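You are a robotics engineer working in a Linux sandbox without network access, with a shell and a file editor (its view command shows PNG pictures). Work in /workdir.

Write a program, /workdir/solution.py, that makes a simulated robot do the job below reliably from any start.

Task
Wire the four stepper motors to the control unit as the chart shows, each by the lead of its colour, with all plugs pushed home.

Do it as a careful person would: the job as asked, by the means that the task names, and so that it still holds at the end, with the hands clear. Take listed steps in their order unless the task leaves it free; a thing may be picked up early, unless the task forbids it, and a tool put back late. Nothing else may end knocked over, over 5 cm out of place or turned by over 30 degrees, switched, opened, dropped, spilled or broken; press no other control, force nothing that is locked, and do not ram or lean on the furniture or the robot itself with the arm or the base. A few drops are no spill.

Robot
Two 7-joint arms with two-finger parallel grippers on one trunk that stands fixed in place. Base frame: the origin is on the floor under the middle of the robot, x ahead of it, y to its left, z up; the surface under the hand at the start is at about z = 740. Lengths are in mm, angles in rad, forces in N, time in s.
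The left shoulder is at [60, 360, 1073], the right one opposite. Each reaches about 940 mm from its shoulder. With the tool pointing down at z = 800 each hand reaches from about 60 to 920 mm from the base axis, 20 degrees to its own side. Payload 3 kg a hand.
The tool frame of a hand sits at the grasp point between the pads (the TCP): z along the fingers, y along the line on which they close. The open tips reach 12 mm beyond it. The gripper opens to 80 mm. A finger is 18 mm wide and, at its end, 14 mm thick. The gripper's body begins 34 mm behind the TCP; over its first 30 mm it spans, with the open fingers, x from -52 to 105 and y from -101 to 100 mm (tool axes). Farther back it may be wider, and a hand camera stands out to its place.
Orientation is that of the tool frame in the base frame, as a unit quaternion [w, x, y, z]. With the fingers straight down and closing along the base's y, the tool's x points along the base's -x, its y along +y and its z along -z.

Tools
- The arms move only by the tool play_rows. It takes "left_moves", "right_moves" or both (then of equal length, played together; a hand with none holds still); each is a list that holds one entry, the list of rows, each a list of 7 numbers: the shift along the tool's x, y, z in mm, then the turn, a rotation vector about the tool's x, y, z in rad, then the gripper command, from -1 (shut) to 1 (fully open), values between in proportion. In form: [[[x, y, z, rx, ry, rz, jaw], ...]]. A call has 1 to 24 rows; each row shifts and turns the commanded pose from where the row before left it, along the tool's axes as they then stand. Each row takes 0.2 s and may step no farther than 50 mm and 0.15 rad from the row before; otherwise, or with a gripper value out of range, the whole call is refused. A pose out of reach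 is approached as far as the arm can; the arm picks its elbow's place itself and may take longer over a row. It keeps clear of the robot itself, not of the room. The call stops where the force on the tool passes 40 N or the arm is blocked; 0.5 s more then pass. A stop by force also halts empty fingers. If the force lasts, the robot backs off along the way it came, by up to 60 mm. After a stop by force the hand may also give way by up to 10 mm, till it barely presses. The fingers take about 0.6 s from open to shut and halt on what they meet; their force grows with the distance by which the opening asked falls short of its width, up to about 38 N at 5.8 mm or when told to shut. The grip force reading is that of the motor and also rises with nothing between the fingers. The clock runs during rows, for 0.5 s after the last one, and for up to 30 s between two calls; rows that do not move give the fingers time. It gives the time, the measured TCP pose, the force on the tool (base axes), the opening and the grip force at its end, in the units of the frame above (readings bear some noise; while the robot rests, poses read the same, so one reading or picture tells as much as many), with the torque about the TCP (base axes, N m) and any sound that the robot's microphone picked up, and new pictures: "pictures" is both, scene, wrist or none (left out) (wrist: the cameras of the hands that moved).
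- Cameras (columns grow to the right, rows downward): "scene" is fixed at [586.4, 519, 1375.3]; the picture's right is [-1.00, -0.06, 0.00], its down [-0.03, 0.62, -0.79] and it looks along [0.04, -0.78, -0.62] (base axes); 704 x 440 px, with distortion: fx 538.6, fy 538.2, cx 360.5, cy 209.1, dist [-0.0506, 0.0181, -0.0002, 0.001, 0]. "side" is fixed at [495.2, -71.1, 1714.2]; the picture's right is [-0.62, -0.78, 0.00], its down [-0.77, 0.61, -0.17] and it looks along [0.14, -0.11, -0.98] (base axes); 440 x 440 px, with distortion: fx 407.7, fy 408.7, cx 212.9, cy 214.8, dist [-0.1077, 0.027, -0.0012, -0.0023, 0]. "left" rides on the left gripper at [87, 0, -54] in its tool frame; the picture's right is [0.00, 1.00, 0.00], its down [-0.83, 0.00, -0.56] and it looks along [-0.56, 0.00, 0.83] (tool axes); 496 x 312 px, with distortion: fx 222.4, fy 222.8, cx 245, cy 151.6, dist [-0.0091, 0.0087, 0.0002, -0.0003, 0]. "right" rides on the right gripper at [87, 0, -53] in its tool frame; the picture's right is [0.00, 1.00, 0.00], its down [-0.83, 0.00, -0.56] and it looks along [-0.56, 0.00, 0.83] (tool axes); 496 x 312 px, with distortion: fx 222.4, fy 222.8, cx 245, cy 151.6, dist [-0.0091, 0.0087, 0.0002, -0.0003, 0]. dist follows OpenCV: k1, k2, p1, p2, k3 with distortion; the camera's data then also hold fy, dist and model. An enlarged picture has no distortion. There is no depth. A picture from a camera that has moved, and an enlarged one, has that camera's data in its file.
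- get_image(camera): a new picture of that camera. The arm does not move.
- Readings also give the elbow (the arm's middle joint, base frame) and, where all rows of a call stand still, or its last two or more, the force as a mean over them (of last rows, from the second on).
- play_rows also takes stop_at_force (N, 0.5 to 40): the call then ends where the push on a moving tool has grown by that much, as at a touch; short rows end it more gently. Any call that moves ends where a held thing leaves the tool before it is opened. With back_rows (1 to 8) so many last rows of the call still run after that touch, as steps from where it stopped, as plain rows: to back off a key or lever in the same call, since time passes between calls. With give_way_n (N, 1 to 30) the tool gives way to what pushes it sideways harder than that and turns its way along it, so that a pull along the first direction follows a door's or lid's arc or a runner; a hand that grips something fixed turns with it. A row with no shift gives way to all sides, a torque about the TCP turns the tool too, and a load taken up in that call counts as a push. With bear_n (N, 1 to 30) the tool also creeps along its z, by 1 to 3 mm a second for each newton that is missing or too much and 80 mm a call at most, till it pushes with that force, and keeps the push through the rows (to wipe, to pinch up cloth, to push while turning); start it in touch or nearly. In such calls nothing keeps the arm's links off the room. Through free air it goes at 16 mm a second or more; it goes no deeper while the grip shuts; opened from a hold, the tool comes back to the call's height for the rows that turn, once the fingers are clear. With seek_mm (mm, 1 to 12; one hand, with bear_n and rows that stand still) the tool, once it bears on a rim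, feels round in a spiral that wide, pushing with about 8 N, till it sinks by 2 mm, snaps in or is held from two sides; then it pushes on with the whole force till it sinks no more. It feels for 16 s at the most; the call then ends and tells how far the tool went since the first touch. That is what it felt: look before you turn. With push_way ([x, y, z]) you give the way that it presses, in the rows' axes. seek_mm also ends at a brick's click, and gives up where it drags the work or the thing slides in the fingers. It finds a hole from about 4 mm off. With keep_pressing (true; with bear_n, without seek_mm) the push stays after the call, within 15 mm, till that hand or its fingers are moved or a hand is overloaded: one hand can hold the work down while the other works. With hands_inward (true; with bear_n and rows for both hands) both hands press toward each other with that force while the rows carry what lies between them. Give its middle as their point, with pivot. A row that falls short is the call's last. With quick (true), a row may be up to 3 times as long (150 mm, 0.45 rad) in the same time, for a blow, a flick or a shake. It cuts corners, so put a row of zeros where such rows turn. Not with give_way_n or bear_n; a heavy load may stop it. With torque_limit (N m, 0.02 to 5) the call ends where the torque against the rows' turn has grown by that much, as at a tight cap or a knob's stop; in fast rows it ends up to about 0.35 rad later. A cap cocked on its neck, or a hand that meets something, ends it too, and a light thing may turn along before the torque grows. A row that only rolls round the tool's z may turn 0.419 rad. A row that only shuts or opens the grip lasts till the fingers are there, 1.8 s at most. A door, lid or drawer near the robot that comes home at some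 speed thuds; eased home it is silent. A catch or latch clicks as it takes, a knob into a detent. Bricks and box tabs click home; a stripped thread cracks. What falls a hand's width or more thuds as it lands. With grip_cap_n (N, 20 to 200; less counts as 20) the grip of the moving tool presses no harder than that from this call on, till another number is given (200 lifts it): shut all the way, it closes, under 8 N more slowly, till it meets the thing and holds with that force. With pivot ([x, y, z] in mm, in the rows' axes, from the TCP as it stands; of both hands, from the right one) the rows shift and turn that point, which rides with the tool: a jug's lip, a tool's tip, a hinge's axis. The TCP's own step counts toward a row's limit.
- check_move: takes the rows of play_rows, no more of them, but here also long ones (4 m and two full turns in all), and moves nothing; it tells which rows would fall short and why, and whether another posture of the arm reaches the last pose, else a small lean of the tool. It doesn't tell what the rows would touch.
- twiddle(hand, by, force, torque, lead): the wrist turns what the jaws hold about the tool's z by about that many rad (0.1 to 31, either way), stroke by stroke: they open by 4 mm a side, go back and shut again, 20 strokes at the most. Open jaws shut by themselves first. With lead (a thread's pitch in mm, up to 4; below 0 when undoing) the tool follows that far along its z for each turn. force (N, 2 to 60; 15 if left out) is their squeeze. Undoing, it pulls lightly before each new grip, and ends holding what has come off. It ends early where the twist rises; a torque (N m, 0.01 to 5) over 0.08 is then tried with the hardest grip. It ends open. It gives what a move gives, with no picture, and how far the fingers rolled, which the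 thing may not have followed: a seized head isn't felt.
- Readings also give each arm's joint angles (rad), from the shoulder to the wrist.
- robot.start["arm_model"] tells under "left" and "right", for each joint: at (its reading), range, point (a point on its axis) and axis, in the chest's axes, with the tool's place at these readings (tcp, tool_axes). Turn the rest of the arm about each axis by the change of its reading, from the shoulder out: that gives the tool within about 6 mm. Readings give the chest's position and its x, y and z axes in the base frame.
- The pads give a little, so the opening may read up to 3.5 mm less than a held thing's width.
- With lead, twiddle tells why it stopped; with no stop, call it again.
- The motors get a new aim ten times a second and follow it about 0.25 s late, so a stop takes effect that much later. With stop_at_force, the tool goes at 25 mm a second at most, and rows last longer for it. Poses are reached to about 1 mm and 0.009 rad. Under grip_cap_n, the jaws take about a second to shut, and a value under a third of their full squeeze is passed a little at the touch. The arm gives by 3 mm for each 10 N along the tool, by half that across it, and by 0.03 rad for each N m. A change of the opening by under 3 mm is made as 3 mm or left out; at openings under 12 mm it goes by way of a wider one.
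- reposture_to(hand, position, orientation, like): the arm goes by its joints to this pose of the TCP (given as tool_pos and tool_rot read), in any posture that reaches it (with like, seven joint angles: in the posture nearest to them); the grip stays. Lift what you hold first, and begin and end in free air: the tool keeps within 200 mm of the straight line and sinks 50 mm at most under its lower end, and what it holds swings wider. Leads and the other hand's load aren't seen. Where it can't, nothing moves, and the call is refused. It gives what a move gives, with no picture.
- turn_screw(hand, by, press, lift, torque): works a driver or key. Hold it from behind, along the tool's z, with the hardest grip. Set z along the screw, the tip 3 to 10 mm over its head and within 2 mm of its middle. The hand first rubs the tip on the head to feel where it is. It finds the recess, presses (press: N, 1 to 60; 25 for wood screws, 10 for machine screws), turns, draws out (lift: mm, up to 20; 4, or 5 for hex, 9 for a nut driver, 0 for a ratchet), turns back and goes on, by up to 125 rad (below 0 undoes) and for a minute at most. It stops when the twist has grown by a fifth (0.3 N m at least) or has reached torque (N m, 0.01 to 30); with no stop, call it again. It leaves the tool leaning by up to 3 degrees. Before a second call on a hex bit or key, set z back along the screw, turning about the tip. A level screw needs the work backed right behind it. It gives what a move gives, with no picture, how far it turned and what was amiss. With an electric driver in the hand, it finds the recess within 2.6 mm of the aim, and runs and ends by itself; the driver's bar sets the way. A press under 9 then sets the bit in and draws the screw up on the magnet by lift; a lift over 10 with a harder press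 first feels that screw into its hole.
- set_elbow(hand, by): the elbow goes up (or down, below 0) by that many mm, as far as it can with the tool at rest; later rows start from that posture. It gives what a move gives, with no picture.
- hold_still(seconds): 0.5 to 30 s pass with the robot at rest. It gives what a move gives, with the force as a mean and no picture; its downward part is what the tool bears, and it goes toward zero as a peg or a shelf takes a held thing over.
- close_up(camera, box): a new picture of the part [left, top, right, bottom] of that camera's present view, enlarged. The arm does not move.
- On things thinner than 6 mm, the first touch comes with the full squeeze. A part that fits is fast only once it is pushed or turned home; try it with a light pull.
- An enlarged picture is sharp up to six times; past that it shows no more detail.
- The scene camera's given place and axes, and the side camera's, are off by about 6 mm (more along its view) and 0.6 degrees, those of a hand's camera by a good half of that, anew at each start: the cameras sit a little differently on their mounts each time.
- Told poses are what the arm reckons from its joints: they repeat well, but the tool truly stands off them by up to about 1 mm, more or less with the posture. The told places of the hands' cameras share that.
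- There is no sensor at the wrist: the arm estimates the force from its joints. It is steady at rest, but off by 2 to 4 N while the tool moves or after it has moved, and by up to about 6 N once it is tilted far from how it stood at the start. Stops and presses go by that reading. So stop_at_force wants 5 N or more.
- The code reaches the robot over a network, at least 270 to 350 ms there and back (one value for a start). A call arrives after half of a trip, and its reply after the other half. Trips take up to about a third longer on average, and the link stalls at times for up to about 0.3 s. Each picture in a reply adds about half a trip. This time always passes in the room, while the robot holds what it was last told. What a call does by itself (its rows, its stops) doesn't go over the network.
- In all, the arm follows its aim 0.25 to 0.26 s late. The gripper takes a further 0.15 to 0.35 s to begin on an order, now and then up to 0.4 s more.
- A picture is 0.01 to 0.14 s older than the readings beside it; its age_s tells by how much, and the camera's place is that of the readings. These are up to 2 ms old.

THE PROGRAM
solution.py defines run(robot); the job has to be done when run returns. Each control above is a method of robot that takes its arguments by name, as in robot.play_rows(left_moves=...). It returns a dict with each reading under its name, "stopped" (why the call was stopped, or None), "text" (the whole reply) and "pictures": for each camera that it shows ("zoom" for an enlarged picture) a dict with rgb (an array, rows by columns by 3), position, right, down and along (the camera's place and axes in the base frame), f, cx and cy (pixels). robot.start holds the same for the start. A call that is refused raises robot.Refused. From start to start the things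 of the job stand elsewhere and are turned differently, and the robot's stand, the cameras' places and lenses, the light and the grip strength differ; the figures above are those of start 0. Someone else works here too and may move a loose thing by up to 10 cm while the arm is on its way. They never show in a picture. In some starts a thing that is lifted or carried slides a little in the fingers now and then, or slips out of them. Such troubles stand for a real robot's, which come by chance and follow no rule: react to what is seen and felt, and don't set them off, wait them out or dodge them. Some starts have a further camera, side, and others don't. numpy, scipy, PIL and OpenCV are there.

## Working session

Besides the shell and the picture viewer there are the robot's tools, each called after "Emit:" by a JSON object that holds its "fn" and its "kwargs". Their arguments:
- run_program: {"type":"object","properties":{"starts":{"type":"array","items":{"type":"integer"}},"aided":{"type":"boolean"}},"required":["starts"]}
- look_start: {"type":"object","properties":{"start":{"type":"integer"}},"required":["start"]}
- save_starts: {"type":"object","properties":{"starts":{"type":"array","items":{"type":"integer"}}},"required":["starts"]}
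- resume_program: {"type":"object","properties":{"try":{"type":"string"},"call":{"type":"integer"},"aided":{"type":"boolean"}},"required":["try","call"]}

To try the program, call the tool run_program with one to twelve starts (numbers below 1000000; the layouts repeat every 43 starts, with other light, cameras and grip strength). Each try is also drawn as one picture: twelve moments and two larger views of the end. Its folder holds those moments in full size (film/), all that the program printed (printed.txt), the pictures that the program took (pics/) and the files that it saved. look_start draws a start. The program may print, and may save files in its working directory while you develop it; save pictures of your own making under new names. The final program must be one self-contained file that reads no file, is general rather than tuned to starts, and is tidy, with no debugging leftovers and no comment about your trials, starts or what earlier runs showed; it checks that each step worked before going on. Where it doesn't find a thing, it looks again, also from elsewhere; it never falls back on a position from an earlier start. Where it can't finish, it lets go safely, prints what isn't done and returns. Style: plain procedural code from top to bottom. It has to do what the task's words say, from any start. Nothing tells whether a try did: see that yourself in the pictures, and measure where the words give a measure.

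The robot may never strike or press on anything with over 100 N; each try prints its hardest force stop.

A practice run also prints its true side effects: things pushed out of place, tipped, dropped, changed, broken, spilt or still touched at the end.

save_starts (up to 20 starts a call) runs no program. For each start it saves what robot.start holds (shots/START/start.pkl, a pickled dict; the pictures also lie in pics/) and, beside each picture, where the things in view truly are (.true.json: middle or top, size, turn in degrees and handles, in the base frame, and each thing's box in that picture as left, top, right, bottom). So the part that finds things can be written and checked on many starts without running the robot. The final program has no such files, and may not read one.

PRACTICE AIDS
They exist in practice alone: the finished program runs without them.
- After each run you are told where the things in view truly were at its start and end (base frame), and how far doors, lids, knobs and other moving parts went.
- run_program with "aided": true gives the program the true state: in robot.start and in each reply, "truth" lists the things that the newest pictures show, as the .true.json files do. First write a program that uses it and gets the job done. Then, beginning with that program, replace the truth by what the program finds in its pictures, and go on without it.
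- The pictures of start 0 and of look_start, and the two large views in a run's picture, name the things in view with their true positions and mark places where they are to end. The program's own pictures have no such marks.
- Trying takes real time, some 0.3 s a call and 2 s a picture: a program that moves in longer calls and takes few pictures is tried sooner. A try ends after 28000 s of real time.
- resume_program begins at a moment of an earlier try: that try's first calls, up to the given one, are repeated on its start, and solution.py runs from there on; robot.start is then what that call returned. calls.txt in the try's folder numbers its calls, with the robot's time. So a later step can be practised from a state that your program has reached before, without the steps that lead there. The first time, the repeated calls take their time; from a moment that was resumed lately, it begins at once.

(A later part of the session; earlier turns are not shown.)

```bash
cd /workdir && cat src/1_head.py src/2_geometry.py src/3_fitting.py
```

```text
"""Wire four stepper motors to a control unit, one coloured lead each.

Lengths are in mm. A pose is a pair (position, rotation matrix) in the base frame.
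Rig axes: the origin is on the table under the middle of the control unit's face, x goes into the
sockets, y to the robot's left, z up. Plug axes: the origin is where the nose leaves the body,
x goes along the nose, y across the wide side.
"""
import itertools

import cv2
import numpy as np
from scipy import ndimage
from scipy.spatial.transform import Rotation

HANDS = ("left", "right")
SIDE = {"left": 1, "right": -1}
SHOULDER = {hand: np.array([60., 360. * SIDE[hand], 1073.]) for hand in HANDS}
HUES = {"red": 2, "green": 138, "blue": 221, "yellow": 47, "teal": 193}
CHROMA = {"red": (1, -.5, -.5), "green": (-.5, 1, -.5), "blue": (-.5, -.5, 1), "yellow": (.5, .5, -1),
          "teal": (-1, .5, .5)}
LEADS = ("red", "green", "blue", "yellow")
UP = np.array([0., 0., 1.])
FINGERS_DOWN = np.diag([-1., 1., -1.])

TABLE_Z = 740.
PORT_Y = {"M1": 66., "M2": 22., "M3": -22., "M4": -66.}
MOTOR_Y = (220., 150., -150., -220.)
SOCKET_Z = 40.
RIM_SIZE, RIM_WIDTH = (13.65, 9.85), .7
UNIT_BOX = ((0., -97., 11.), (60.5, 97., 67.5))
BODY_BOX = ((-26., -8., -6.5), (0., 8., 6.5))
NOSE_LENGTH = 10.1
TAIL_END = (-35., 0., 0.)
CABLE_STEP, CABLE_STEPS = 6., 64

CLEAR_HEIGHT = 80.
SURVEY_STOPS = ((-170, 90, 200, -6), (-170, -90, 200, -6), (-75, 0, 175, -18))


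# ---------------------------------------------------------------- geometry

def turn(axis, degrees):
    return Rotation.from_euler(axis, degrees, degrees=True).as_matrix()


def hand_rotation(yaw, tilt=0., roll=0.):
    """Fingers down, with the camera looking along yaw; a positive tilt points the fingers forward."""
    return turn("z", yaw) @ turn("x", roll) @ turn("y", -tilt) @ FINGERS_DOWN


def heading(direction):
    return np.degrees(np.arctan2(direction[1], direction[0]))


def wrap(degrees):
    return (degrees + 180) % 360 - 180


def angle_between(first, second):
    return np.degrees(Rotation.from_matrix(first.T @ second).magnitude())


def to_base(pose, points):
    return pose[0] + np.asarray(points, float) @ pose[1].T


def to_local(pose, points):
    return (np.asarray(points, float) - pose[0]) @ pose[1]


def compose(first, second):
    return to_base(first, second[0]), first[1] @ second[1]


def inverse(pose):
    return -pose[1].T @ pose[0], pose[1].T


def nearest(point, others):
    return np.linalg.norm(np.reshape(others, (-1, 3)) - point, axis=1).min(initial=np.inf)


def lattice(*axes):
    return np.stack(np.meshgrid(*axes, indexing="ij"), -1).reshape(-1, len(axes)).astype(float)


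def rounded_box(box, radius):
    """Points whose convex hull is a box with rounded edges."""
    low, high = np.array(box[0]) + radius, np.array(box[1]) - radius
    ways = lattice((0, 1), (0, 1), (0, 1))[1:]
    ways /= np.linalg.norm(ways, axis=1, keepdims=True)
    return np.vstack([np.where(signs > 0, high, low) + radius * ways * signs
                      for signs in lattice((-1, 1), (-1, 1), (-1, 1))])


BODY = rounded_box(BODY_BOX, 1.1)
NOSE = np.vstack([lattice((0, NOSE_LENGTH - 1.5), (-5.9, 5.9), (-4.07, 4.07)),
                  lattice((NOSE_LENGTH,), (-5., 5.), (-3.17, 3.17))])
TAIL = np.vstack([lattice((-26,), (-4, 4), (-4, 4)), lattice((-35,), (-3, 3), (-3, 3))])
UNIT = rounded_box(UNIT_BOX, 2.)


# ---------------------------------------------------------------- pictures

def camera_pose(view):
    return np.asarray(view["position"], float), np.column_stack([view["right"], view["down"], view["along"]])


def project(view, points):
    local = to_local(camera_pose(view), points)
    depth = np.maximum(local[..., 2], 1.)
    x, y = local[..., 0] / depth, local[..., 1] / depth
    if "dist" in view:
        k1, k2, p1, p2, k3 = view["dist"]
        r = np.minimum(x * x + y * y, 4.)
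        gain = 1 + r * (k1 + r * (k2 + r * k3))
        x, y = (x * gain + 2 * p1 * x * y + p2 * (r + 2 * x * x),
                y * gain + 2 * p2 * x * y + p1 * (r + 2 * y * y))
    return np.stack([view["cx"] + view["f"] * x, view["cy"] + view.get("fy", view["f"]) * y], -1)


def pixels_per_mm(view, point):
    return view["f"] / max((point - view["position"]) @ view["along"], 1.)


def in_picture(view, pixels, margin=0.):
    height, width = view["rgb"].shape[:2]
    return np.all((pixels >= margin) & (pixels <= np.array([width, height]) - 1 - margin), axis=-1)


def sample(image, pixels):
    return ndimage.map_coordinates(image, [pixels[..., 1], pixels[..., 0]], order=1, mode="nearest")


def table_grey(view):
    """The colour of the table, taken as the median of the picture's unsaturated middle tones."""
    pixels = view["rgb"][:view["rgb"].shape[0] * 2 // 3:2, ::2].reshape(-1, 3).astype(float)
    plain = pixels[(np.ptp(pixels, axis=1) < .3 * pixels.max(axis=1)) & (pixels.max(axis=1) > 30)]
    return np.median(plain, axis=0) if len(plain) else np.full(3, 90.)


def balanced(view):
    """The picture with the table's grey as one."""
    return (view["rgb"] / view["grey"]).astype(np.float32)


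def colour_masks(view):
    hue, saturation, value = cv2.split(cv2.cvtColor(cv2.GaussianBlur(balanced(view), (0, 0), .6), cv2.COLOR_RGB2HSV))
    masks = {name: (abs(wrap(hue - centre)) < (20 if name == "green" else 11)) & (value > .3)
             & (saturation > {"yellow": .58, "red": .42}.get(name, .36)) for name, centre in HUES.items()}
    masks["white"] = (saturation < .25) & (value > 1.3)
    return masks


# ---------------------------------------------------------------- fitting shapes to edges

def outline(view, pose, shape, spacing):
    """Points of a convex shape that lie on its outline in a picture, their normals there, and the outline."""
    pixels = project(view, to_base(pose, shape))
    hull = cv2.convexHull(pixels.astype(np.float32), returnPoints=False)[:, 0]
    points, normals = [np.zeros((0, 3))], [np.zeros((0, 2))]
    for a, b in zip(hull, np.roll(hull, -1)):
        side = pixels[b] - pixels[a]
        length = np.linalg.norm(side)
        count = min(int(length / spacing), 40)
        if count:
            normal = np.array([side[1], -side[0]]) / length
            points.append(shape[a] + np.outer((np.arange(count) + .5) / count, shape[b] - shape[a]))
            normals.append(np.tile(normal * np.sign(normal @ (pixels[a] - pixels.mean(axis=0))), (count, 1)))
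    return np.vstack(points), np.vstack(normals), pixels[hull].astype(np.float32)


def depth_inside(polygon, pixels):
    return np.array([cv2.pointPolygonTest(polygon, (float(u), float(v)), True) for u, v in pixels])


def slopes(image, pixels, normals, reach):
    """How fast the image rises along each normal, in steps of a quarter pixel, and those steps."""
    steps = np.arange(-round(4 * reach), round(4 * reach) + 1) / 4
    line = pixels[:, None] + steps[:, None] * normals[:, None]
    tangents = (normals @ [[0, 1], [-1, 0]])[:, None]
    profile = np.mean([sample(image, line + k * tangents) for k in (-1.5, -.5, .5, 1.5)], axis=0)
    return 4 * ndimage.gaussian_filter1d(profile, 2.5, axis=1, order=1, mode="nearest"), steps


def matches(view, points, pixels, normals, response, steps, least):
    """For each point, the pixel along its normal where the response peaks, and whether that is an edge."""
    peak = (response * (1 - .3 * (steps / steps[-1]) ** 2)).argmax(axis=1)
    found = (response[np.arange(len(peak)), peak] > least) & (peak > 0) & (peak < len(steps) - 1)
    return view, points, normals, pixels + steps[peak, None] * normals, found


def falling_edges(view, pose, points, normals, image, reach, least):
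    pixels = project(view, to_base(pose, points))
    seen = in_picture(view, pixels, 2)
    rise, steps = slopes(image, pixels[seen], normals[seen], max(2., reach * pixels_per_mm(view, pose[0])))
    return matches(view, points[seen], pixels[seen], normals[seen], -rise, steps, least)


def plug_edges(view, pose, reach, colour):
    """Edge matches for a plug's coloured body and for its white nose."""
    image = balanced(view)
    spacing = max(2., .7 * pixels_per_mm(view, pose[0]))
    body, nose, tail = (outline(view, pose, shape, spacing) for shape in (BODY, NOSE, TAIL))
    eye = to_local(pose, view["position"])[0]
    covers = ([nose[2]] if eye > 0 else [tail[2]] if eye < -26 else []), [body[2]]
    found = []
    for (points, normals, _), polygons, channel in zip((body, nose), covers, (image @ CHROMA[colour], image.min(axis=2))):
        free = np.ones(len(points), bool)
        for polygon in polygons:
            free &= depth_inside(polygon, project(view, to_base(pose, points))) < -.6 * spacing
        found.append(falling_edges(view, pose, points[free], normals[free], channel, reach, .035))
    return found


def unit_edges(view, pose, reach):
    points, normals, _ = outline(view, pose, UNIT, 3.)
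    return [falling_edges(view, pose, points, normals, balanced(view) @ CHROMA["teal"], reach, .03)]


def rim_outline(view, pose):
    """Points on the middle line of a socket's rim, side by side, and their normals in the picture."""
    half = np.array([0, *RIM_SIZE]) / 2
    outward = np.repeat([[0, 1, 0], [0, -1, 0], [0, 0, 1], [0, 0, -1]], 12, axis=0)
    along = np.cross(outward, [1, 0, 0])
    points = (outward + along * np.tile(np.linspace(-.8, .8, 12), 4)[:, None]) * half
    pixels = project(view, to_base(pose, points))
    normals = (project(view, to_base(pose, points + along)) - pixels) @ [[0, 1], [-1, 0]]
    normals *= np.sign(np.sum(normals * (pixels - pixels.mean(axis=0)), axis=1, keepdims=True))
    return points, pixels, normals / np.linalg.norm(normals, axis=1, keepdims=True)


def rim_edges(view, pose, reach, white_face):
    """Edge matches for a socket's grey rim, between the dark hole and the face around it."""
    points, pixels, normals = rim_outline(view, pose)
    scale = pixels_per_mm(view, pose[0])
    image = np.log(balanced(view)[..., 0] + .15)
    inner, steps = slopes(image, pixels - normals * scale * RIM_WIDTH / 2, normals, reach * scale)
    outer, _ = slopes(image, pixels + normals * scale * RIM_WIDTH / 2, normals, reach * scale)
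    response = np.sqrt(np.maximum(inner, 0) * np.maximum(outer if white_face else -outer, 0))
    return [matches(view, points, pixels, normals, response, steps, .04)]


def shifted(pose, change):
    return compose(pose, (change[:3], Rotation.from_rotvec(change[3:]).as_matrix()))


def misfit(pose, edges):
    return np.concatenate([np.sum((project(view, to_base(pose, points)) - pixels) * normals, axis=1)
                           for view, points, normals, pixels, _ in edges])


def fit_pose(guess, spread, find_edges, reaches, noise=.4):
    """Move a shape from its guessed pose till it fits the edges that are found within shrinking reaches.

    spread is how far the guess may be off, in mm and degrees, along and about the shape's axes. Returns
    the pose and, for each set of edges, the share of its points that fit.
    """
    stiffness = 1 / np.concatenate([spread[:3], np.radians(spread[3:])]) ** 2
    nudges = np.diag([1e-2] * 3 + [1e-3] * 3)
    change = np.zeros(6)
    for reach in reaches:
        edges = find_edges(shifted(guess, change), reach)
        found = np.concatenate([edge[4] for edge in edges])
        wide = max(noise, .3 * reach * pixels_per_mm(edges[0][0], guess[0]))
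        for scale in np.geomspace(wide, max(noise, wide / 4), 4):
            errors = misfit(shifted(guess, change), edges)
            jacobian = np.column_stack([(misfit(shifted(guess, change + nudge), edges) - errors) / nudge.sum()
                                        for nudge in nudges])
            weights = found / (scale ** 2 + errors ** 2) / 4
            change -= np.linalg.solve(jacobian.T @ (jacobian * weights[:, None]) + np.diag(stiffness),
                                      jacobian.T @ (errors * weights) + stiffness * change)
    pose = shifted(guess, change)
    return pose, [np.sum(edge[4] & (abs(misfit(pose, [edge])) < 2.5 * noise)) / max(len(edge[4]), 1) for edge in edges]


def camera_error(view, opening):
    """How far a hand's camera sits off its told place, in tool axes, from where it sees the pads' borders."""
    steps = np.linspace(0, 1, 10)[:, None]
    borders = [np.array(start) + steps * np.subtract(end, start) + [0, opening / 2, 0]
               for start, end in (((9, 9.4, 9), (9, 9.55, -3.7)), ((6.5, 8.3, -5.7), (-7, 8.3, -5.7)))]
    points = np.array([border * [1, side, 1] for border in borders for side in (-1, 1)])
    pixels = project(view, to_base(view["tool"], points))
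    normals = (pixels[:, -1] - pixels[:, 0]) @ [[0, 1], [-1, 0]]
    normals *= np.sign(normals[:, :1]) * [[1], [-1], [1], [-1]] / np.linalg.norm(normals, axis=1, keepdims=True)
    points, normals = points.reshape(-1, 3), np.repeat(normals, len(steps), axis=0)
    darkness = -np.log(view["rgb"].mean(axis=2) + 15)
    errors = lattice(*[np.arange(-11, 11.1, .75)] * 3)
    pixels = project(view, to_base(view["tool"], points - errors[:, None]))
    contrast = np.minimum(sample(darkness, pixels + 1.5 * normals) - sample(darkness, pixels - 1.5 * normals), .7)
    guess = shifted(view["tool"], np.r_[-errors[contrast.mean(axis=1).argmax()], 0, 0, 0])
    pose, (share,) = fit_pose(guess, (3, 3, 3, .01, .01, .01),
                              lambda at, reach: [falling_edges(view, at, points, -normals, darkness, reach, .03)], (1.5, 1))
    return -to_local(view["tool"], pose[0]) if share > .7 else None


def find_rig(views):
    """The rig's pose, from the outline of the teal control unit, or None."""
    inside = lattice((8, 54), np.linspace(-90, 90, 7), (67,)), lattice((0,), np.linspace(-88, 88, 5), (19,))
    around = np.vstack([lattice((72,), np.linspace(-90, 90, 5), (67,)), lattice((-8,), np.linspace(-90, 90, 5), (7,)),
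                        lattice((15, 45), (-115, 115), (67,))])
    points = np.vstack([*inside, around])
    signs = np.r_[np.ones(len(points) - len(around)), -np.ones(len(around))]
    places = lattice(np.arange(620, 940, 6), np.arange(-350, 300, 6), (TABLE_Z,))
    masks = [cv2.GaussianBlur(colour_masks(view)["teal"].astype(np.float32), (0, 0), 2) for view in views]
    best = 0., None
    for yaw in range(-24, 25, 4):
        spots = places[:, None] + points @ turn("z", yaw).T
        scores = sum(sample(mask, project(view, spots)) for view, mask in zip(views, masks)) @ signs
        if scores.max() > best[0]:
            best = scores.max(), (places[scores.argmax()], turn("z", yaw))
    return None if best[1] is None else refit_rig(views, best[1], (9, 6, 4, 3, 2))


def refit_rig(views, guess, reaches):
    pose, shares = fit_pose(guess, (10, 10, 1, .01, .01, 4), lambda at, reach: [
        edge for view in views for edge in unit_edges(view, at, reach)], reaches, noise=.8)
    return pose if max(shares) > .6 else None
```

```bash
cd /workdir && cat src/4_robot.py src/5_survey.py
```

```text
# ---------------------------------------------------------------- moving and looking

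def tool_pose(job, hand):
    w, x, y, z = job["readings"][hand + "_tool_rot"]
    return np.array(job["readings"][hand + "_tool_pos"], float), Rotation.from_quat([x, y, z, w]).as_matrix()


def opening(job, hand):
    return job["readings"][hand + "_grip_width"]


def force(job, hand):
    return np.array(job["readings"][hand + "_contact_force"], float)


def steps_needed(start, goal, speed):
    return int(max(np.linalg.norm(goal[0] - start[0]) / (speed * .2), angle_between(start[1], goal[1]) / 7.5)) + 1


def rows_between(start, goal, count, jaw):
    step = Rotation.from_matrix(start[1].T @ goal[1]).as_rotvec() / count
    shift = start[1].T @ (goal[0] - start[0]) / count
    return [[*Rotation.from_rotvec(-k * step).apply(shift).tolist(), *step.tolist(), jaw] for k in range(count)]


def still_rows(job, hand, count):
    return [[0., 0., 0., 0., 0., 0., job["jaw"][hand]]] * count


def play(job, rows, **options):
    """Play rows for one hand or both. Returns whether they ran to their end."""
    for first in range(0, len(next(iter(rows.values()))), 24):
        reply = job["robot"].play_rows(**{hand + "_moves": [part[first:first + 24]] for hand, part in rows.items()},
                                       **options)
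        job["readings"] = reply
        if reply["stopped"]:
            if 'changed' not in reply['stopped'] and 'sank' not in reply['stopped']: log('  STOP',reply['t'],reply['stopped'],[(h,reply[h+'_joint angles'],reply[h+'_tool_pos']) for h in rows])
            return False
    return True


def move(job, paths, speed=170., settle=0, **options):
    """Take each hand through its list of poses, all hands in step. Returns whether nothing stopped them."""
    rows = {hand: [] for hand in paths}
    starts = {hand: tool_pose(job, hand) for hand in paths}
    for poses in zip(*paths.values()):
        goals = dict(zip(paths, poses))
        count = max(steps_needed(starts[hand], goals[hand], speed) for hand in paths)
        for hand in paths:
            rows[hand] += rows_between(starts[hand], goals[hand], count, job["jaw"][hand])
        starts = goals
    return play(job, {hand: part + still_rows(job, hand, settle) for hand, part in rows.items()}, **options)


def aim_jaws(job, hand, width):
    """Set the opening that the next rows of this hand will ask for."""
    job["jaw"][hand] = width / 40. - 1


def set_jaws(job, hand, width):
    aim_jaws(job, hand, width)
    play(job, {hand: still_rows(job, hand, 2)})


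def raised(pose, height):
    """The same pose, at least so high over the table."""
    return np.array([*pose[0][:2], max(pose[0][2], TABLE_Z + height)]), pose[1]


def turning_path(hand, start, goal):
    """Poses from start to goal that turn the hand the way round that its wrist allows."""
    yaws = [wrap(heading(pose[1][:, 1]) - 90 + 70 * SIDE[hand]) for pose in (start, goal)]
    if abs(yaws[1] - yaws[0]) < 150:
        return [goal]
    return [((start[0] + goal[0]) / 2, hand_rotation(np.mean(yaws) - 70 * SIDE[hand])), goal]


def raise_elbow(job, hand):
    """Bring back an elbow that has swung out of the upright plane through shoulder and wrist."""
    across = np.cross(UP, to_base(tool_pose(job, hand), [0, 0, -207]) - SHOULDER[hand])
    if abs(across @ (job["readings"][hand + "_elbow"] - SHOULDER[hand])) > 40 * np.linalg.norm(across):
        log('  elbow',hand,round(across @ (job["readings"][hand + "_elbow"] - SHOULDER[hand]) / np.linalg.norm(across)),job['readings'][hand+'_joint angles'])
        job["readings"] = job["robot"].set_elbow(hand=hand, by=200)
        log('  elbow->',round(across @ (job["readings"][hand + "_elbow"] - SHOULDER[hand]) / np.linalg.norm(across)),job['readings'][hand+'_joint angles'])


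def travel(job, hand, goal, speed=170., settle=0):
    """Go up to where the hand clears the rig, across, and down to the goal."""
    start = raised(tool_pose(job, hand), CLEAR_HEIGHT)
    move(job, {hand: [start, *turning_path(hand, start, raised(goal, CLEAR_HEIGHT))]}, speed)
    raise_elbow(job, hand)
    move(job, {hand: [goal]}, speed / 2, settle)


def rest_pose(hand):
    return np.array([520., 420. * SIDE[hand] - 40, TABLE_Z + 250]), FINGERS_DOWN


def as_view(job, hand, picture):
    """A hand camera's picture with the tool's pose, the table's grey and the camera's true place."""
    view = dict(picture, tool=compose(camera_pose(picture), inverse(job["mount"][hand])), grey=job["grey"][hand])
    view["position"] = picture["position"] + view["tool"][1] @ job["camera_error"][hand]
    return view


def look_from(job, goals):
    """Move both hands and take a picture with each."""
    move(job, {hand: [pose] for hand, pose in goals.items()}, speed=200., settle=1)
    views = []
    for hand in goals:
        raise_elbow(job, hand)
        picture = job["robot"].get_image(camera=hand)["pictures"][hand]
        job["grey"][hand] = table_grey(picture)
        views.append(as_view(job, hand, picture))
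    return views


def look_closely(job, hand, points, margin):
    """An enlarged picture from a hand's camera that shows these points with a margin in mm."""
    view = dict(job["robot"].start["pictures"][hand])
    tool = tool_pose(job, hand)
    place, axes = compose(tool, job["mount"][hand])
    view.update(position=place + tool[1] @ job["camera_error"][hand], right=axes[:, 0], down=axes[:, 1], along=axes[:, 2])
    pixels = project(view, points)
    size = np.array(view["rgb"].shape[1::-1], float)
    span = np.ptp(pixels, axis=0) + 2 * margin * pixels_per_mm(view, np.mean(points, axis=0))
    span = size * np.clip(max(span / size), 1 / 6, .9)
    corner = np.clip((pixels.min(axis=0) + pixels.max(axis=0) - span) / 2, 0, size - span)
    reply = job["robot"].close_up(camera=hand, box=[*corner.tolist(), *(corner + span).tolist()])
    return as_view(job, hand, reply["pictures"]["zoom"])


def new_job(robot):
    job = {"robot": robot, "readings": robot.start, "jaw": dict.fromkeys(HANDS, 1.), "mount": {}, "grey": {},
           "camera_error": {hand: np.zeros(3) for hand in HANDS}, "plugged": {}, "tried": []}
    for hand in HANDS:
        job["mount"][hand] = compose(inverse(tool_pose(job, hand)), camera_pose(robot.start["pictures"][hand]))
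        job["grey"][hand] = table_grey(robot.start["pictures"][hand])
    return job


def find_cameras_and_rig(job):
    """Measure where the hands' cameras sit and where the rig stands. Returns whether that worked."""
    for ahead, aside in ((560, -50), (620, -130), (520, 30), (600, 80)):
        views = look_from(job, {hand: (np.array([ahead, aside + 170. * SIDE[hand], TABLE_Z + 250]), FINGERS_DOWN)
                                for hand in HANDS})
        errors = [camera_error(view, opening(job, hand)) for hand, view in zip(HANDS, views)]
        if any(error is None for error in errors):
            continue
        for hand, view, error in zip(HANDS, views, errors):
            job["camera_error"][hand] = job["camera_error"][hand] + error
            view["position"] = view["position"] + view["tool"][1] @ error
        job["rig"] = find_rig(views)
        if job["rig"] is not None:
            return True
    return False


# ---------------------------------------------------------------- surveying the leads

def survey_views(job, stops):
    """Pictures of the table in front of the rig. A stop gives both hands' place in rig axes and their tilt."""
    for hand in HANDS:
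        aim_jaws(job, hand, 80)
        if tool_pose(job, hand)[0][2] < TABLE_Z + CLEAR_HEIGHT - 5:
            move(job, {hand: [raised(tool_pose(job, hand), CLEAR_HEIGHT)]})
    views = []
    for x, y, height, tilt in stops:
        views += look_from(job, {hand: compose(job["rig"], (np.array([x, y + 165. * SIDE[hand], height]),
                                                            hand_rotation(0, tilt))) for hand in HANDS})
    return views


def visible(view, pixels):
    """Whether pixels lie in a hand camera's picture, off the open fingers."""
    return in_picture(view, pixels, 1) & ((pixels[..., 1] < 200) | (abs(pixels[..., 0] - view["cx"]) < 70))


def mean_over_views(views, layer, points):
    total, count = 0., 0.
    for view in views:
        pixels = project(view, points)
        seen = visible(view, pixels)
        total, count = total + seen * sample(view["layers"][layer], pixels), count + seen
    return total / np.maximum(count, 2)


def read_table(job, views):
    """Find the table's front edge and any yellow line that is painted on it."""
    for view in views:
        saturation = cv2.cvtColor(cv2.GaussianBlur(balanced(view), (0, 0), 1), cv2.COLOR_RGB2HSV)[..., 1]
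        view["layers"] = {"yellow": np.float32(colour_masks(view)["yellow"]), "floor": np.float32(saturation > .3)}
    xs, ys = np.arange(-265., -10), np.arange(-400., 400)
    points = to_base(job["rig"], lattice(xs, ys, (0,)))
    floor = np.percentile(mean_over_views(views, "floor", points).reshape(len(xs), -1)[:, 150:600], 15, axis=1) > .3
    floor &= xs < -100
    job["table_edge"] = xs[floor].max() if floor.any() else xs[0]
    yellow = mean_over_views(views, "yellow", points).reshape(len(xs), -1)[xs > job["table_edge"]]
    job["paint"] = ys[ndimage.binary_dilation(ndimage.binary_opening(np.median(yellow, axis=0) > .3, np.ones(9)), np.ones(9))]


def add_layers(job, view):
    """Give a view the maps that the search for plugs and cables reads."""
    hue, saturation, value = cv2.split(cv2.cvtColor(cv2.GaussianBlur(balanced(view), (0, 0), .6), cv2.COLOR_RGB2HSV))
    masks = dict(colour_masks(view), dark=value < .55)
    if len(job["paint"]):
        line = lattice(np.arange(job["table_edge"], 150, .5), np.arange(job["paint"].min(), job["paint"].max(), .5), (0,))
        pixels = project(view, to_base(job["rig"], line)).round().astype(int)
        pixels = pixels[in_picture(view, pixels)]
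        masks["yellow"][pixels[:, 1], pixels[:, 0]] = False
    view["layers"] = {name: blurred(mask, .8) for name, mask in masks.items()}
    for colour in LEADS:
        tint = np.exp(-(wrap(hue - HUES[colour]) / (22 if colour == "green" else 13)) ** 2)
        tint *= np.clip((saturation - .15) / .45, 0, 1) * (value > .25)
        view["layers"]["thin " + colour] = np.minimum(1.4 * cv2.morphologyEx(
            blurred(tint, 1.2), cv2.MORPH_TOPHAT, cv2.getStructuringElement(cv2.MORPH_ELLIPSE, (13, 13))), 1)
        view["layers"]["thick " + colour] = blurred(masks[colour], 3)


def blurred(image, sigma):
    return cv2.GaussianBlur(np.float32(image), (0, 0), sigma)


def lumps(job, views, colour):
    """Places in front of the rig where the views agree on something of this colour that is thicker than a cable."""
    points = to_base(job["rig"], lattice(np.arange(job["table_edge"] + 8, 4, 4), np.arange(-440, 380, 4), np.arange(7, 60, 5)))
    thickness = mean_over_views(views, "thick " + colour, points)
    points = points[np.argsort(-thickness)[:np.sum(thickness > .55)]]
    middles = []
    while len(points):
        middles.append(points[0])
        points = points[np.linalg.norm((points - points[0]) * [1, 1, .6], axis=1) > 14]
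    return middles


def body_middle(plug):
    return to_base(plug, [-13, 0, 0])


def upright(plug):
    """Of a plug's two poses that look the same, the one with its z up."""
    return plug if plug[1][2, 2] >= 0 else (plug[0], plug[1] @ turn("x", 180))


def socket_pose(job, socket):
    return compose(job["rig"], (np.array([1., job["socket_y"][socket], SOCKET_Z]), np.eye(3)))


def plug_likeness(views, colour, centres, rotations):
    """How well the views show a loose plug with its body's middle at each centre, turned in each way."""
    parts = ((colour, 1., lattice((-10, 0, 10), (-5, 5), (0,))), ("white", .6, lattice((19, 21), (-3, 3), (2,))),
             ("dark", .25, lattice((-17, -20), (0,), (1,))), (colour, -.6, lattice((-8, 8), (-16, 16), (0,))))
    return sum(weight * mean_over_views(views, layer, centres[:, None, None] + points @ rotations.transpose(0, 2, 1)).mean(axis=-1)
               for layer, weight, points in parts)


def fit_plug(views, colour, guess, spread, reaches, noise):
    """A plug's pose, and the share of its body's and its nose's outline that fits."""
    pose, shares = fit_pose(guess, spread, lambda at, reach: [
        edge for view in views for edge in plug_edges(view, at, reach, colour)], reaches, noise)
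    return pose, np.mean(shares[::2]), np.mean(shares[1::2])


def plug_near(views, colour, middle, yaws):
    """The plug that fits best near a place, and how sure that is, from 0 to about 3."""
    rotations = np.array([turn("z", yaw) @ turn("y", pitch) for yaw in yaws for pitch in (-25, 0, 25)])
    centres = middle + lattice(*[(-4, 0, 4)] * 3)
    centres[:, 2] = np.maximum(centres[:, 2], TABLE_Z + 6.5)
    likeness = plug_likeness(views, colour, centres, rotations) - .05 * abs(rotations[:, 2, 0])
    i, k = np.unravel_index(likeness.argmax(), likeness.shape)
    guess = centres[i] + 13 * rotations[k][:, 0], rotations[k]
    near = [view for view in views if visible(view, project(view, to_base(guess, [[10, 0, 0], [-26, 0, 0]]))).all()]
    if likeness[i, k] < .9 or not near:
        return guess, likeness[i, k]
    pose, body_share, nose_share = fit_plug(near, colour, guess, (4, 4, 4, 12, 12, 12), (5, 4, 3, 2), .7)
    likeness = plug_likeness(views, colour, body_middle(pose)[None], pose[1][None])[0, 0]
    return upright(pose), likeness + body_share + nose_share / 2


def trace_cable(views, colour, plug):
    """Follow a cable from a plug's tail for its whole length. Returns its points and how well they show."""
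    bends = np.radians(lattice((-26, -14, -6, 0, 6, 14, 26), (-14, -6, 0, 6, 14)))
    paths = to_base(plug, TAIL_END + lattice((0,), (-2, 0, 2), (-2, 0, 2)))[:, None]
    angles = np.tile([np.arctan2(-plug[1][1, 0], -plug[1][0, 0]), np.arcsin(-plug[1][2, 0])], (len(paths), 1))
    scores = np.zeros(len(paths))
    for _ in range(CABLE_STEPS):
        parents = np.repeat(np.arange(len(paths)), len(bends))
        yaw, climb = (angles[:, None] + bends).reshape(-1, 2).T
        ends = paths[parents, -1] + CABLE_STEP * np.column_stack([np.cos(yaw) * np.cos(climb),
                                                                  np.sin(yaw) * np.cos(climb), np.sin(climb)])
        totals = (scores[parents] + mean_over_views(views, "thin " + colour, ends) - np.tile(bends ** 2 @ [1, 2], len(paths))
                  - .3 * climb ** 2 - .1 * np.maximum(TABLE_Z + 1 - ends[:, 2], 0))
        order = np.argsort(-totals)[:2000]
        _, first = np.unique(np.column_stack([ends / 1.5, 4 * yaw, 4 * climb])[order].round(), axis=0, return_index=True)
        keep = order[np.sort(first)[:120]]
        paths = np.concatenate([paths[parents[keep]], ends[keep, None]], axis=1)
        angles, scores = np.column_stack([yaw, climb])[keep], totals[keep]
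    return np.maximum(paths[0], [-np.inf, -np.inf, TABLE_Z + 2]), scores[0] / CABLE_STEPS


def joined(first, second):
    """One cable from the first halves of its traces from either end."""
    return np.vstack([first[:CABLE_STEPS // 2 + 1], second[CABLE_STEPS // 2::-1]])


def read_lead(job, views, colour, middles):
    """A lead's cable and its loose ends, each with its plug's pose, the cable from there on, and whether it is seen."""
    seated = [socket_pose(job, socket) for socket in job["wiring"][colour] if socket in job["plugged"]]
    taken = [body_middle(socket_pose(job, socket)) for socket in job["plugged"]]
    if len(seated) == 2:
        return joined(*(trace_cable(views, colour, plug)[0] for plug in seated)), []
    found = []
    for middle in middles:
        if nearest(middle, taken + [body_middle(plug) for plug, _ in found]) > 14:
            plug, sure = plug_near(views, colour, middle, range(0, 360, 12))
            if sure > 2 and nearest(body_middle(plug), taken) > 15:
                found.append((plug, sure))
    if not seated and not found:
        return np.zeros((0, 3)), []
    first = seated[0] if seated else max(found, key=lambda pair: pair[1])[0]
    cable, shows = trace_cable(views, colour, first)
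    ends = [] if seated else [{"colour": colour, "plug": first, "cable": cable, "seen": True}]
    way = (cable[-2] - cable[-5]) / np.linalg.norm(cable[-2] - cable[-5])
    middle = cable[-1] + 22 * way
    found.append(plug_near(views, colour, middle, heading(way) + np.arange(-36, 37, 12)))
    second, sure = max((pair for pair in found if nearest(body_middle(pair[0]), [body_middle(first)]) > 12),
                       key=lambda pair: pair[1] + (nearest(body_middle(pair[0]), [middle]) < 25), default=(None, 0))
    if sure > 1.7:
        ends.append({"colour": colour, "plug": second, "cable": trace_cable(views, colour, second)[0], "seen": True})
        cable = joined(cable, ends[-1]["cable"])
    elif second is not None and shows > .45:
        ends.append({"colour": colour, "plug": second, "cable": cable[::-1], "seen": False})
    return cable, ends


def read_scene(job, views):
    """The leads' cables by colour, their loose ends, and other coloured things that lie about."""
    if "paint" not in job:
        job["rig"] = refit_rig(views, job["rig"], (4, 3, 2)) or job["rig"]
        read_table(job, views)
    for view in views:
        add_layers(job, view)
    scene = {"views": views, "cables": {}, "ends": [], "things": []}
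    for colour in LEADS:
        middles = lumps(job, views, colour)
        scene["cables"][colour], ends = read_lead(job, views, colour, middles)
        scene["ends"] += ends
        scene["things"] += [middle for middle in middles if middle[2] < TABLE_Z + 20
                            and nearest(middle, scene["cables"][colour]) > 45]
    return scene


def survey(job):
    return read_scene(job, survey_views(job, SURVEY_STOPS))
```

```bash
cd /workdir && cat src/6_grasp.py
```

```text
# ---------------------------------------------------------------- choosing a grasp

HAND_BODY = np.vstack([lattice((-19, 0, 19), np.linspace(-97, 97, 21), (-35,)), lattice((-21, 21), (-101, 101), (-44,)),
                       lattice((-30, 30), np.linspace(-95, 95, 11), (-90,)),
                       lattice((-52, -40, -29), (-17, 0, 17), (-46,)),
                       lattice((96,), (-13, 13), (-50,)), lattice((77, 109), (-13, 13), (-64,))])
PLUG_POINTS = np.vstack([lattice(np.linspace(-26, 0, 5), (-8, 0, 8), (6.5,)), lattice((9,), (-5, 5), (4,)), [[-33, 0, 3]]])
PINCH_OPENING = 16.
DRAG_COST, DRAG_LIFT = 6., 10.


def finger_points(width):
    half = np.vstack([lattice((-8.5, 8.5), (0, 14), (12,)), lattice((-9.5, 9.5), (0, 14.5), (10, -6)),
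                      lattice((-10.5, 10.5), (26,), (-25,))]) + [0, width / 2, 0]
    return np.vstack([half, half * [1, -1, 1]])


def rig_boxes(job):
    """What the hand must stay clear of, as the lower and upper corners of boxes in rig axes."""
    boxes = [((-1, -250, -50), (70, 250, 11)), ((0, -97, -50), UNIT_BOX[1])]
    for y in MOTOR_Y:
        boxes += [((0, y - 13, -50), (16, y + 13, 53)), ((14, y - 22, -50), (58, y + 22, 68)),
                  ((26, y - 9, -50), (46, y + 9, 96))]
    for socket in job["plugged"]:
        boxes.append(((-34, job["socket_y"][socket] - 8, -50), (0, job["socket_y"][socket] + 8, SOCKET_Z + 6.5)))
    return np.array(boxes, float)


def rig_clearance(job, tool, width):
    points = to_local(job["rig"], to_base(tool, np.vstack([HAND_BODY, finger_points(width)])))[:, None]
    boxes = rig_boxes(job)
    return np.maximum(boxes[:, 0] - points, points - boxes[:, 1]).max(axis=2).min()


def reach_margin(hand, tool):
    """How far the arm is from being stretched out, in mm; below zero also where the wrist can't turn so far."""
    offset = to_base(tool, [0, 0, -207]) - SHOULDER[hand]
    along = offset @ tool[1][:, 2]
    twist = wrap(SIDE[hand] * (heading(tool[1][:, 1]) - 90 - heading(offset)) + 45)
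    return min(719 - np.hypot(np.sqrt(offset @ offset - along ** 2) - 88, along), 2 * (140 - abs(twist)))


def obstacles(scene, end, own):
    """Points along the cables, but for those near the given piece of this end's own, and points on solid things."""
    cables = []
    for colour, cable in scene["cables"].items():
        points = np.vstack([cable, (cable[1:] + cable[:-1]) / 2])
        cables += [point for point in points if nearest(point, cable) < CABLE_STEP
                   and (colour != end["colour"] or nearest(point, own) > 7)]
    solids = [to_base(other["plug"], PLUG_POINTS) for other in scene["ends"] if other is not end]
    solids += [thing + lattice((-7, 7), (-7, 7), (0,)) for thing in scene["things"]]
    return np.reshape(cables, (-1, 3)), np.vstack([np.zeros((0, 3)), *solids])


def finger_room(points, tool, width):
    """How far points lie outside of the space that the open fingers sweep, or enclose, on their way down."""
    local = to_local((to_base(tool, [0, 0, 12]), turn("z", heading(tool[1][:, 1]) - 90)), points)
    height = np.maximum(local[:, 2], 0)
    lean = height * np.tan(np.arcsin(np.cross(tool[1][:, 1], UP) @ tool[1][:, 2]))
    outside = [abs(local[:, 0] + lean / 2) - 9.5 - abs(lean) / 2,
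               abs(local[:, 1]) - width / 2 - 14.5 - np.clip(.6 * (height - 18), 0, 12), -local[:, 2]]
    return np.max(outside, axis=0).min(initial=50.)


def crowding(job, cables, solids, tool, width):
    """The cost of what lies in the way of a grasp."""
    clearance = rig_clearance(job, tool, width)
    if clearance < 2:
        return np.inf
    return (max(0., 5 - clearance) / 2 + 1.2 * max(0., 5 - finger_room(cables, tool, width))
            + 4 * max(0., 2 - finger_room(solids, tool, width))
            + 8 * sum(np.linalg.norm(tool[0] - place) < 8 for place in job["tried"]))


def above_table(tool, width, gap):
    """The tool drawn back along its fingers till they are a gap over the table, and by how much it rose."""
    rise = max(0., TABLE_Z + gap - to_base(tool, finger_points(width))[:, 2].min())
    return (tool[0] + rise * tool[1][:, 2] / tool[1][2, 2], tool[1]), rise


def held_pose(tool, plug):
    """Where a plug will be, in tool axes, once the pads have shut on it."""
    return to_local(tool, plug[0]) * [1, 0, 1], FINGERS_DOWN @ turn("y", np.degrees(np.arcsin(plug[1][:, 0] @ tool[1][:, 2])))


def tool_for(target, held, offset):
    """The tool's pose that puts the held plug at an offset from a target pose."""
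    return compose((to_base(target, offset), target[1]), inverse(held))


def best_grip(job, scene, end, plug, socket, hands):
    """The cheapest grip on a plug's body, nose away from the camera, by a hand that reaches the socket with it."""
    cables, solids = obstacles(scene, end, end["cable"][:6])
    yaw, pitch, lean = Rotation.from_matrix(plug[1]).as_euler("ZYX", degrees=True)
    best = {"cost": np.inf}
    for tilt, roll, skew in itertools.product((11, 5, 0, 17, 24), (0, -4, 4, -8, 8, -12, 12), (0, -12, 12, -22, 22)):
        width = 22 + .42 * abs(skew) + .15 * abs(lean - roll)
        rotation = hand_rotation(yaw + skew, tilt + np.clip(-pitch, -20, 6), roll)
        tool, rise = above_table((to_base(plug, [-13.8, 0, 0]) - 7.5 * rotation[:, 2], rotation), width, .6)
        cost = abs(tilt - 11) / 6 + abs(roll) / 6 + abs(skew) / 8 + abs(lean - roll) / 8 + rise / 2
        if abs(lean - roll) > 24 or rise + abs(roll) / 7 > 7.3 or cost > best["cost"]:
            continue
        cost += crowding(job, cables, solids, tool, width)
        seated = tool_for(socket_pose(job, socket), held_pose(tool, plug), [0, 0, 0])
        if rig_clearance(job, seated, 26) < 1.5:
            continue
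        for hand in hands:
            margin = min(reach_margin(hand, tool), reach_margin(hand, seated))
            total = cost + max(0., 40 - margin) / 15
            if margin > 4 and total < best["cost"]:
                best = {"cost": total, "hand": hand, "tool": tool, "width": width}
    return best


def cable_pinches(job, scene, end):
    """Ways to pinch the cable behind a plug, as (cost, index along the cable, tool pose)."""
    pinches = []
    for index in range(2, 42, 2):
        piece = end["cable"][max(index - 3, 0):index + 4]
        cables, solids = obstacles(scene, end, piece)
        place, way = end["cable"][index], end["cable"][index + 1] - end["cable"][index - 1]
        if to_local(job["rig"], place)[0] < job["table_edge"] - 60:
            continue
        for about in (0, 180):
            ways = []
            for tilt, skew in itertools.product((0, 11), (0, -20, 20)):
                rotation = hand_rotation(heading(way) + about + skew, tilt)
                tool, _ = above_table((place - 6 * rotation[:, 2], rotation), PINCH_OPENING, 0.)
                ways.append((tilt / 11 + abs(skew) / 12 + crowding(job, cables, solids, tool, PINCH_OPENING), index, tool))
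            pinches.append(min(ways, key=lambda pinch: pinch[0]))
    return [pinch for pinch in pinches if pinch[0] < 25]


def dragged(plug, swing, back, aside, share=1.):
    """The motion, or a share of it, that turns a lying plug, draws it back along its new heading, and aside."""
    start = body_middle(plug), turn("z", heading(plug[1][:, 0]))
    shift = turn("z", swing) @ start[1] @ [-back * share ** .7, aside * share ** 1.4, 0]
    return compose((start[0] + shift, turn("z", share * swing) @ start[1]), inverse(start))


def lying_cost(job, others, plug, socket):
    """How awkward a plug would be to take to its socket from this pose."""
    x, y, _ = to_local(job["rig"], body_middle(plug))
    yaw = heading(plug[1][:, 0])
    tool = np.append(body_middle(plug)[:2], TABLE_Z + 13), hand_rotation(yaw, 11)
    seated = tool_for(socket_pose(job, socket), (np.array([-14., 0., 12.]), FINGERS_DOWN @ turn("y", 24)), [0, 0, 0])
    margin = max(min(reach_margin(hand, tool), reach_margin(hand, seated) + 20) for hand in HANDS)
    return (max(0., x + 65 + 50 * abs(np.sin(np.radians(yaw - heading(job["rig"][1][:, 0]))))) / 3
            + max(0., job["table_edge"] + 45 - x) + max(0., abs(y) - 250) + max(0., 25 - margin)
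            + max(0., 14 - finger_room(others, tool, 22)) / 1.5 + abs(y - job["socket_y"][socket]) / 60)


def best_drag(job, scene, end, socket):
    """The cheapest way to draw a plug by its cable to where it is easy to grip.

    Pinched close behind its tail, the plug follows the hand. Pinched farther back, it only trails, and so
    does the lead's other plug.
    """
    colour = end["colour"]
    partners = [other for other in scene["ends"] if other["colour"] == colour and other is not end]
    others = np.vstack(obstacles(dict(scene, ends=[other for other in scene["ends"] if other["colour"] != colour]),
                                 end, end["cable"] if partners else end["cable"][:-20]))
    partner = np.reshape([to_base(other["plug"], PLUG_POINTS) for other in partners], (-1, 3))
    anchors = [to_base(socket_pose(job, other), TAIL_END) for other in job["wiring"][colour] if other in job["plugged"]]
    pinches = cable_pinches(job, scene, end)
    plans = []
    for close, moves in ((True, lattice(range(-60, 61, 20), range(0, 121, 20), range(-100, 101, 20))),
                         (False, lattice((-32, -16, 0, 16, 32), range(20, 121, 20), (0,)))):
        places = []
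        for swing, back, aside in moves:
            motion = dragged(end["plug"], swing, back, aside)
            around = np.vstack([others, partner if close else to_base(motion, partner)])
            places.append((lying_cost(job, around, compose(motion, end["plug"]), socket)
                           + np.hypot(back, aside) / 25 + abs(swing) / 25, swing, back, aside))
        plans += [(cost + index / 8 + place[0], index, tool, place[1:]) for cost, index, tool in pinches
                  if (index <= 12) == close for place in sorted(places)[:40]]
    best = {"cost": np.inf}
    for cost, index, tool, shifts in sorted(plans, key=lambda plan: plan[0]):
        if cost > best["cost"]:
            break
        path = [compose(dragged(end["plug"], *shifts, share), tool) for share in np.linspace(0, 1, 6)]
        slack = .75 * CABLE_STEP * (CABLE_STEPS - index)
        hand = max(HANDS, key=lambda hand: min(reach_margin(hand, pose) for pose in path))
        cost += sum(max(0., -finger_room(others, (place + DRAG_LIFT * UP, rotation), 4)) / 4 for place, rotation in path[1:])
        if (cost < best["cost"] and to_local(job["rig"], path[-1][0])[0] > job["table_edge"] - 30
                and all(nearest(anchor, [path[-1][0]]) < max(slack, nearest(anchor, [tool[0]])) for anchor in anchors)
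                and all(reach_margin(hand, pose) > 6 and rig_clearance(job, pose, 4) > 1.9 for pose in path)):
            best = {"cost": cost, "hand": hand, "path": path, "index": index, "log": (np.int32(shifts).tolist(), show(job, compose(dragged(end["plug"], *shifts), end["plug"])))}
    return best


def free_sockets(job, colour):
    return [socket for socket in job["wiring"][colour] if socket not in job["plugged"]]


def socket_for(job, scene, end):
    """The socket that a loose end belongs in: the one that it sticks in, or else the one that leaves no loop."""
    sockets = sorted(free_sockets(job, end["colour"]), key=job["socket_y"].get)
    for socket in sockets:
        if in_mouth(job, end["plug"], socket):
            return socket
    for other in scene["ends"]:
        if other["colour"] == end["colour"] and other is not end:
            left = (end["plug"][0] - other["plug"][0]) @ np.cross(UP, end["plug"][1][:, 0] + other["plug"][1][:, 0]) > 0
            return sockets[-1] if left else sockets[0]
    return max(sockets, key=lambda socket: socket not in PORT_Y)


def in_mouth(job, plug, socket):
    return np.all(abs(to_local(socket_pose(job, socket), plug[0]) + [5, 0, 0]) < [9, 7, 11])


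def delay_for(job, scene, end, socket):
    """How much sooner other steps should come.

    A long lead spans the table once it is in, and a short one roofs over what lies between its sockets. So
    the short leads go into their motors first, then the long leads are wired, and then the short ones.
    """
    if in_mouth(job, end["plug"], socket):
        return -20.
    long = np.ptp([job["socket_y"][other] for other in job["wiring"][end["colour"]]]) > 160
    if len(free_sockets(job, end["colour"])) == 1:
        delay = 0. if long else 45.
    elif long:
        delay = 16. if socket in PORT_Y else 12.
    else:
        delay = 50. if socket in PORT_Y else 10.
    places = [to_local(socket_pose(job, socket), body_middle(other["plug"]))
              for other in scene["ends"] if other["colour"] != end["colour"]]
    return delay + (not long) * 20 * any(x > -130 and abs(y) < 26 for x, y, _ in places)


def choose_step(job, scene):
    """The best next step: to plug an end in, or to drag one clear first. None if there is no way on."""
    best = {"cost": np.inf}
    sockets = [socket_for(job, scene, end) for end in scene["ends"]]
    steps = sorted(((delay_for(job, scene, end, socket), end, socket) for end, socket in zip(scene["ends"], sockets)),
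                   key=lambda step: step[0])
    for delay, end, socket in steps:
        if end["seen"] and delay < best["cost"]:
            grip = best_grip(job, scene, end, end["plug"], socket, HANDS)
            log('   grip',end['colour'],socket,show(job,end['plug']),delay,round(grip['cost'],1))
            if grip["cost"] + delay < best["cost"]:
                best = dict(grip, cost=grip["cost"] + delay, end=end, socket=socket)
    for delay, end, socket in steps:
        delay += DRAG_COST + 8 * (len(free_sockets(job, end["colour"])) == 2)
        if delay < best["cost"] and not in_mouth(job, end["plug"], socket):
            drag = best_drag(job, scene, end, socket)
            log('   drag',end['colour'],socket,show(job,end['plug']),delay,round(drag['cost'],1),drag.get('index'),drag.get('log'))
            if drag["cost"] + delay < best["cost"]:
                best = dict(drag, cost=drag["cost"] + delay, end=end, socket=socket)
    return best if best["cost"] < np.inf else None
```

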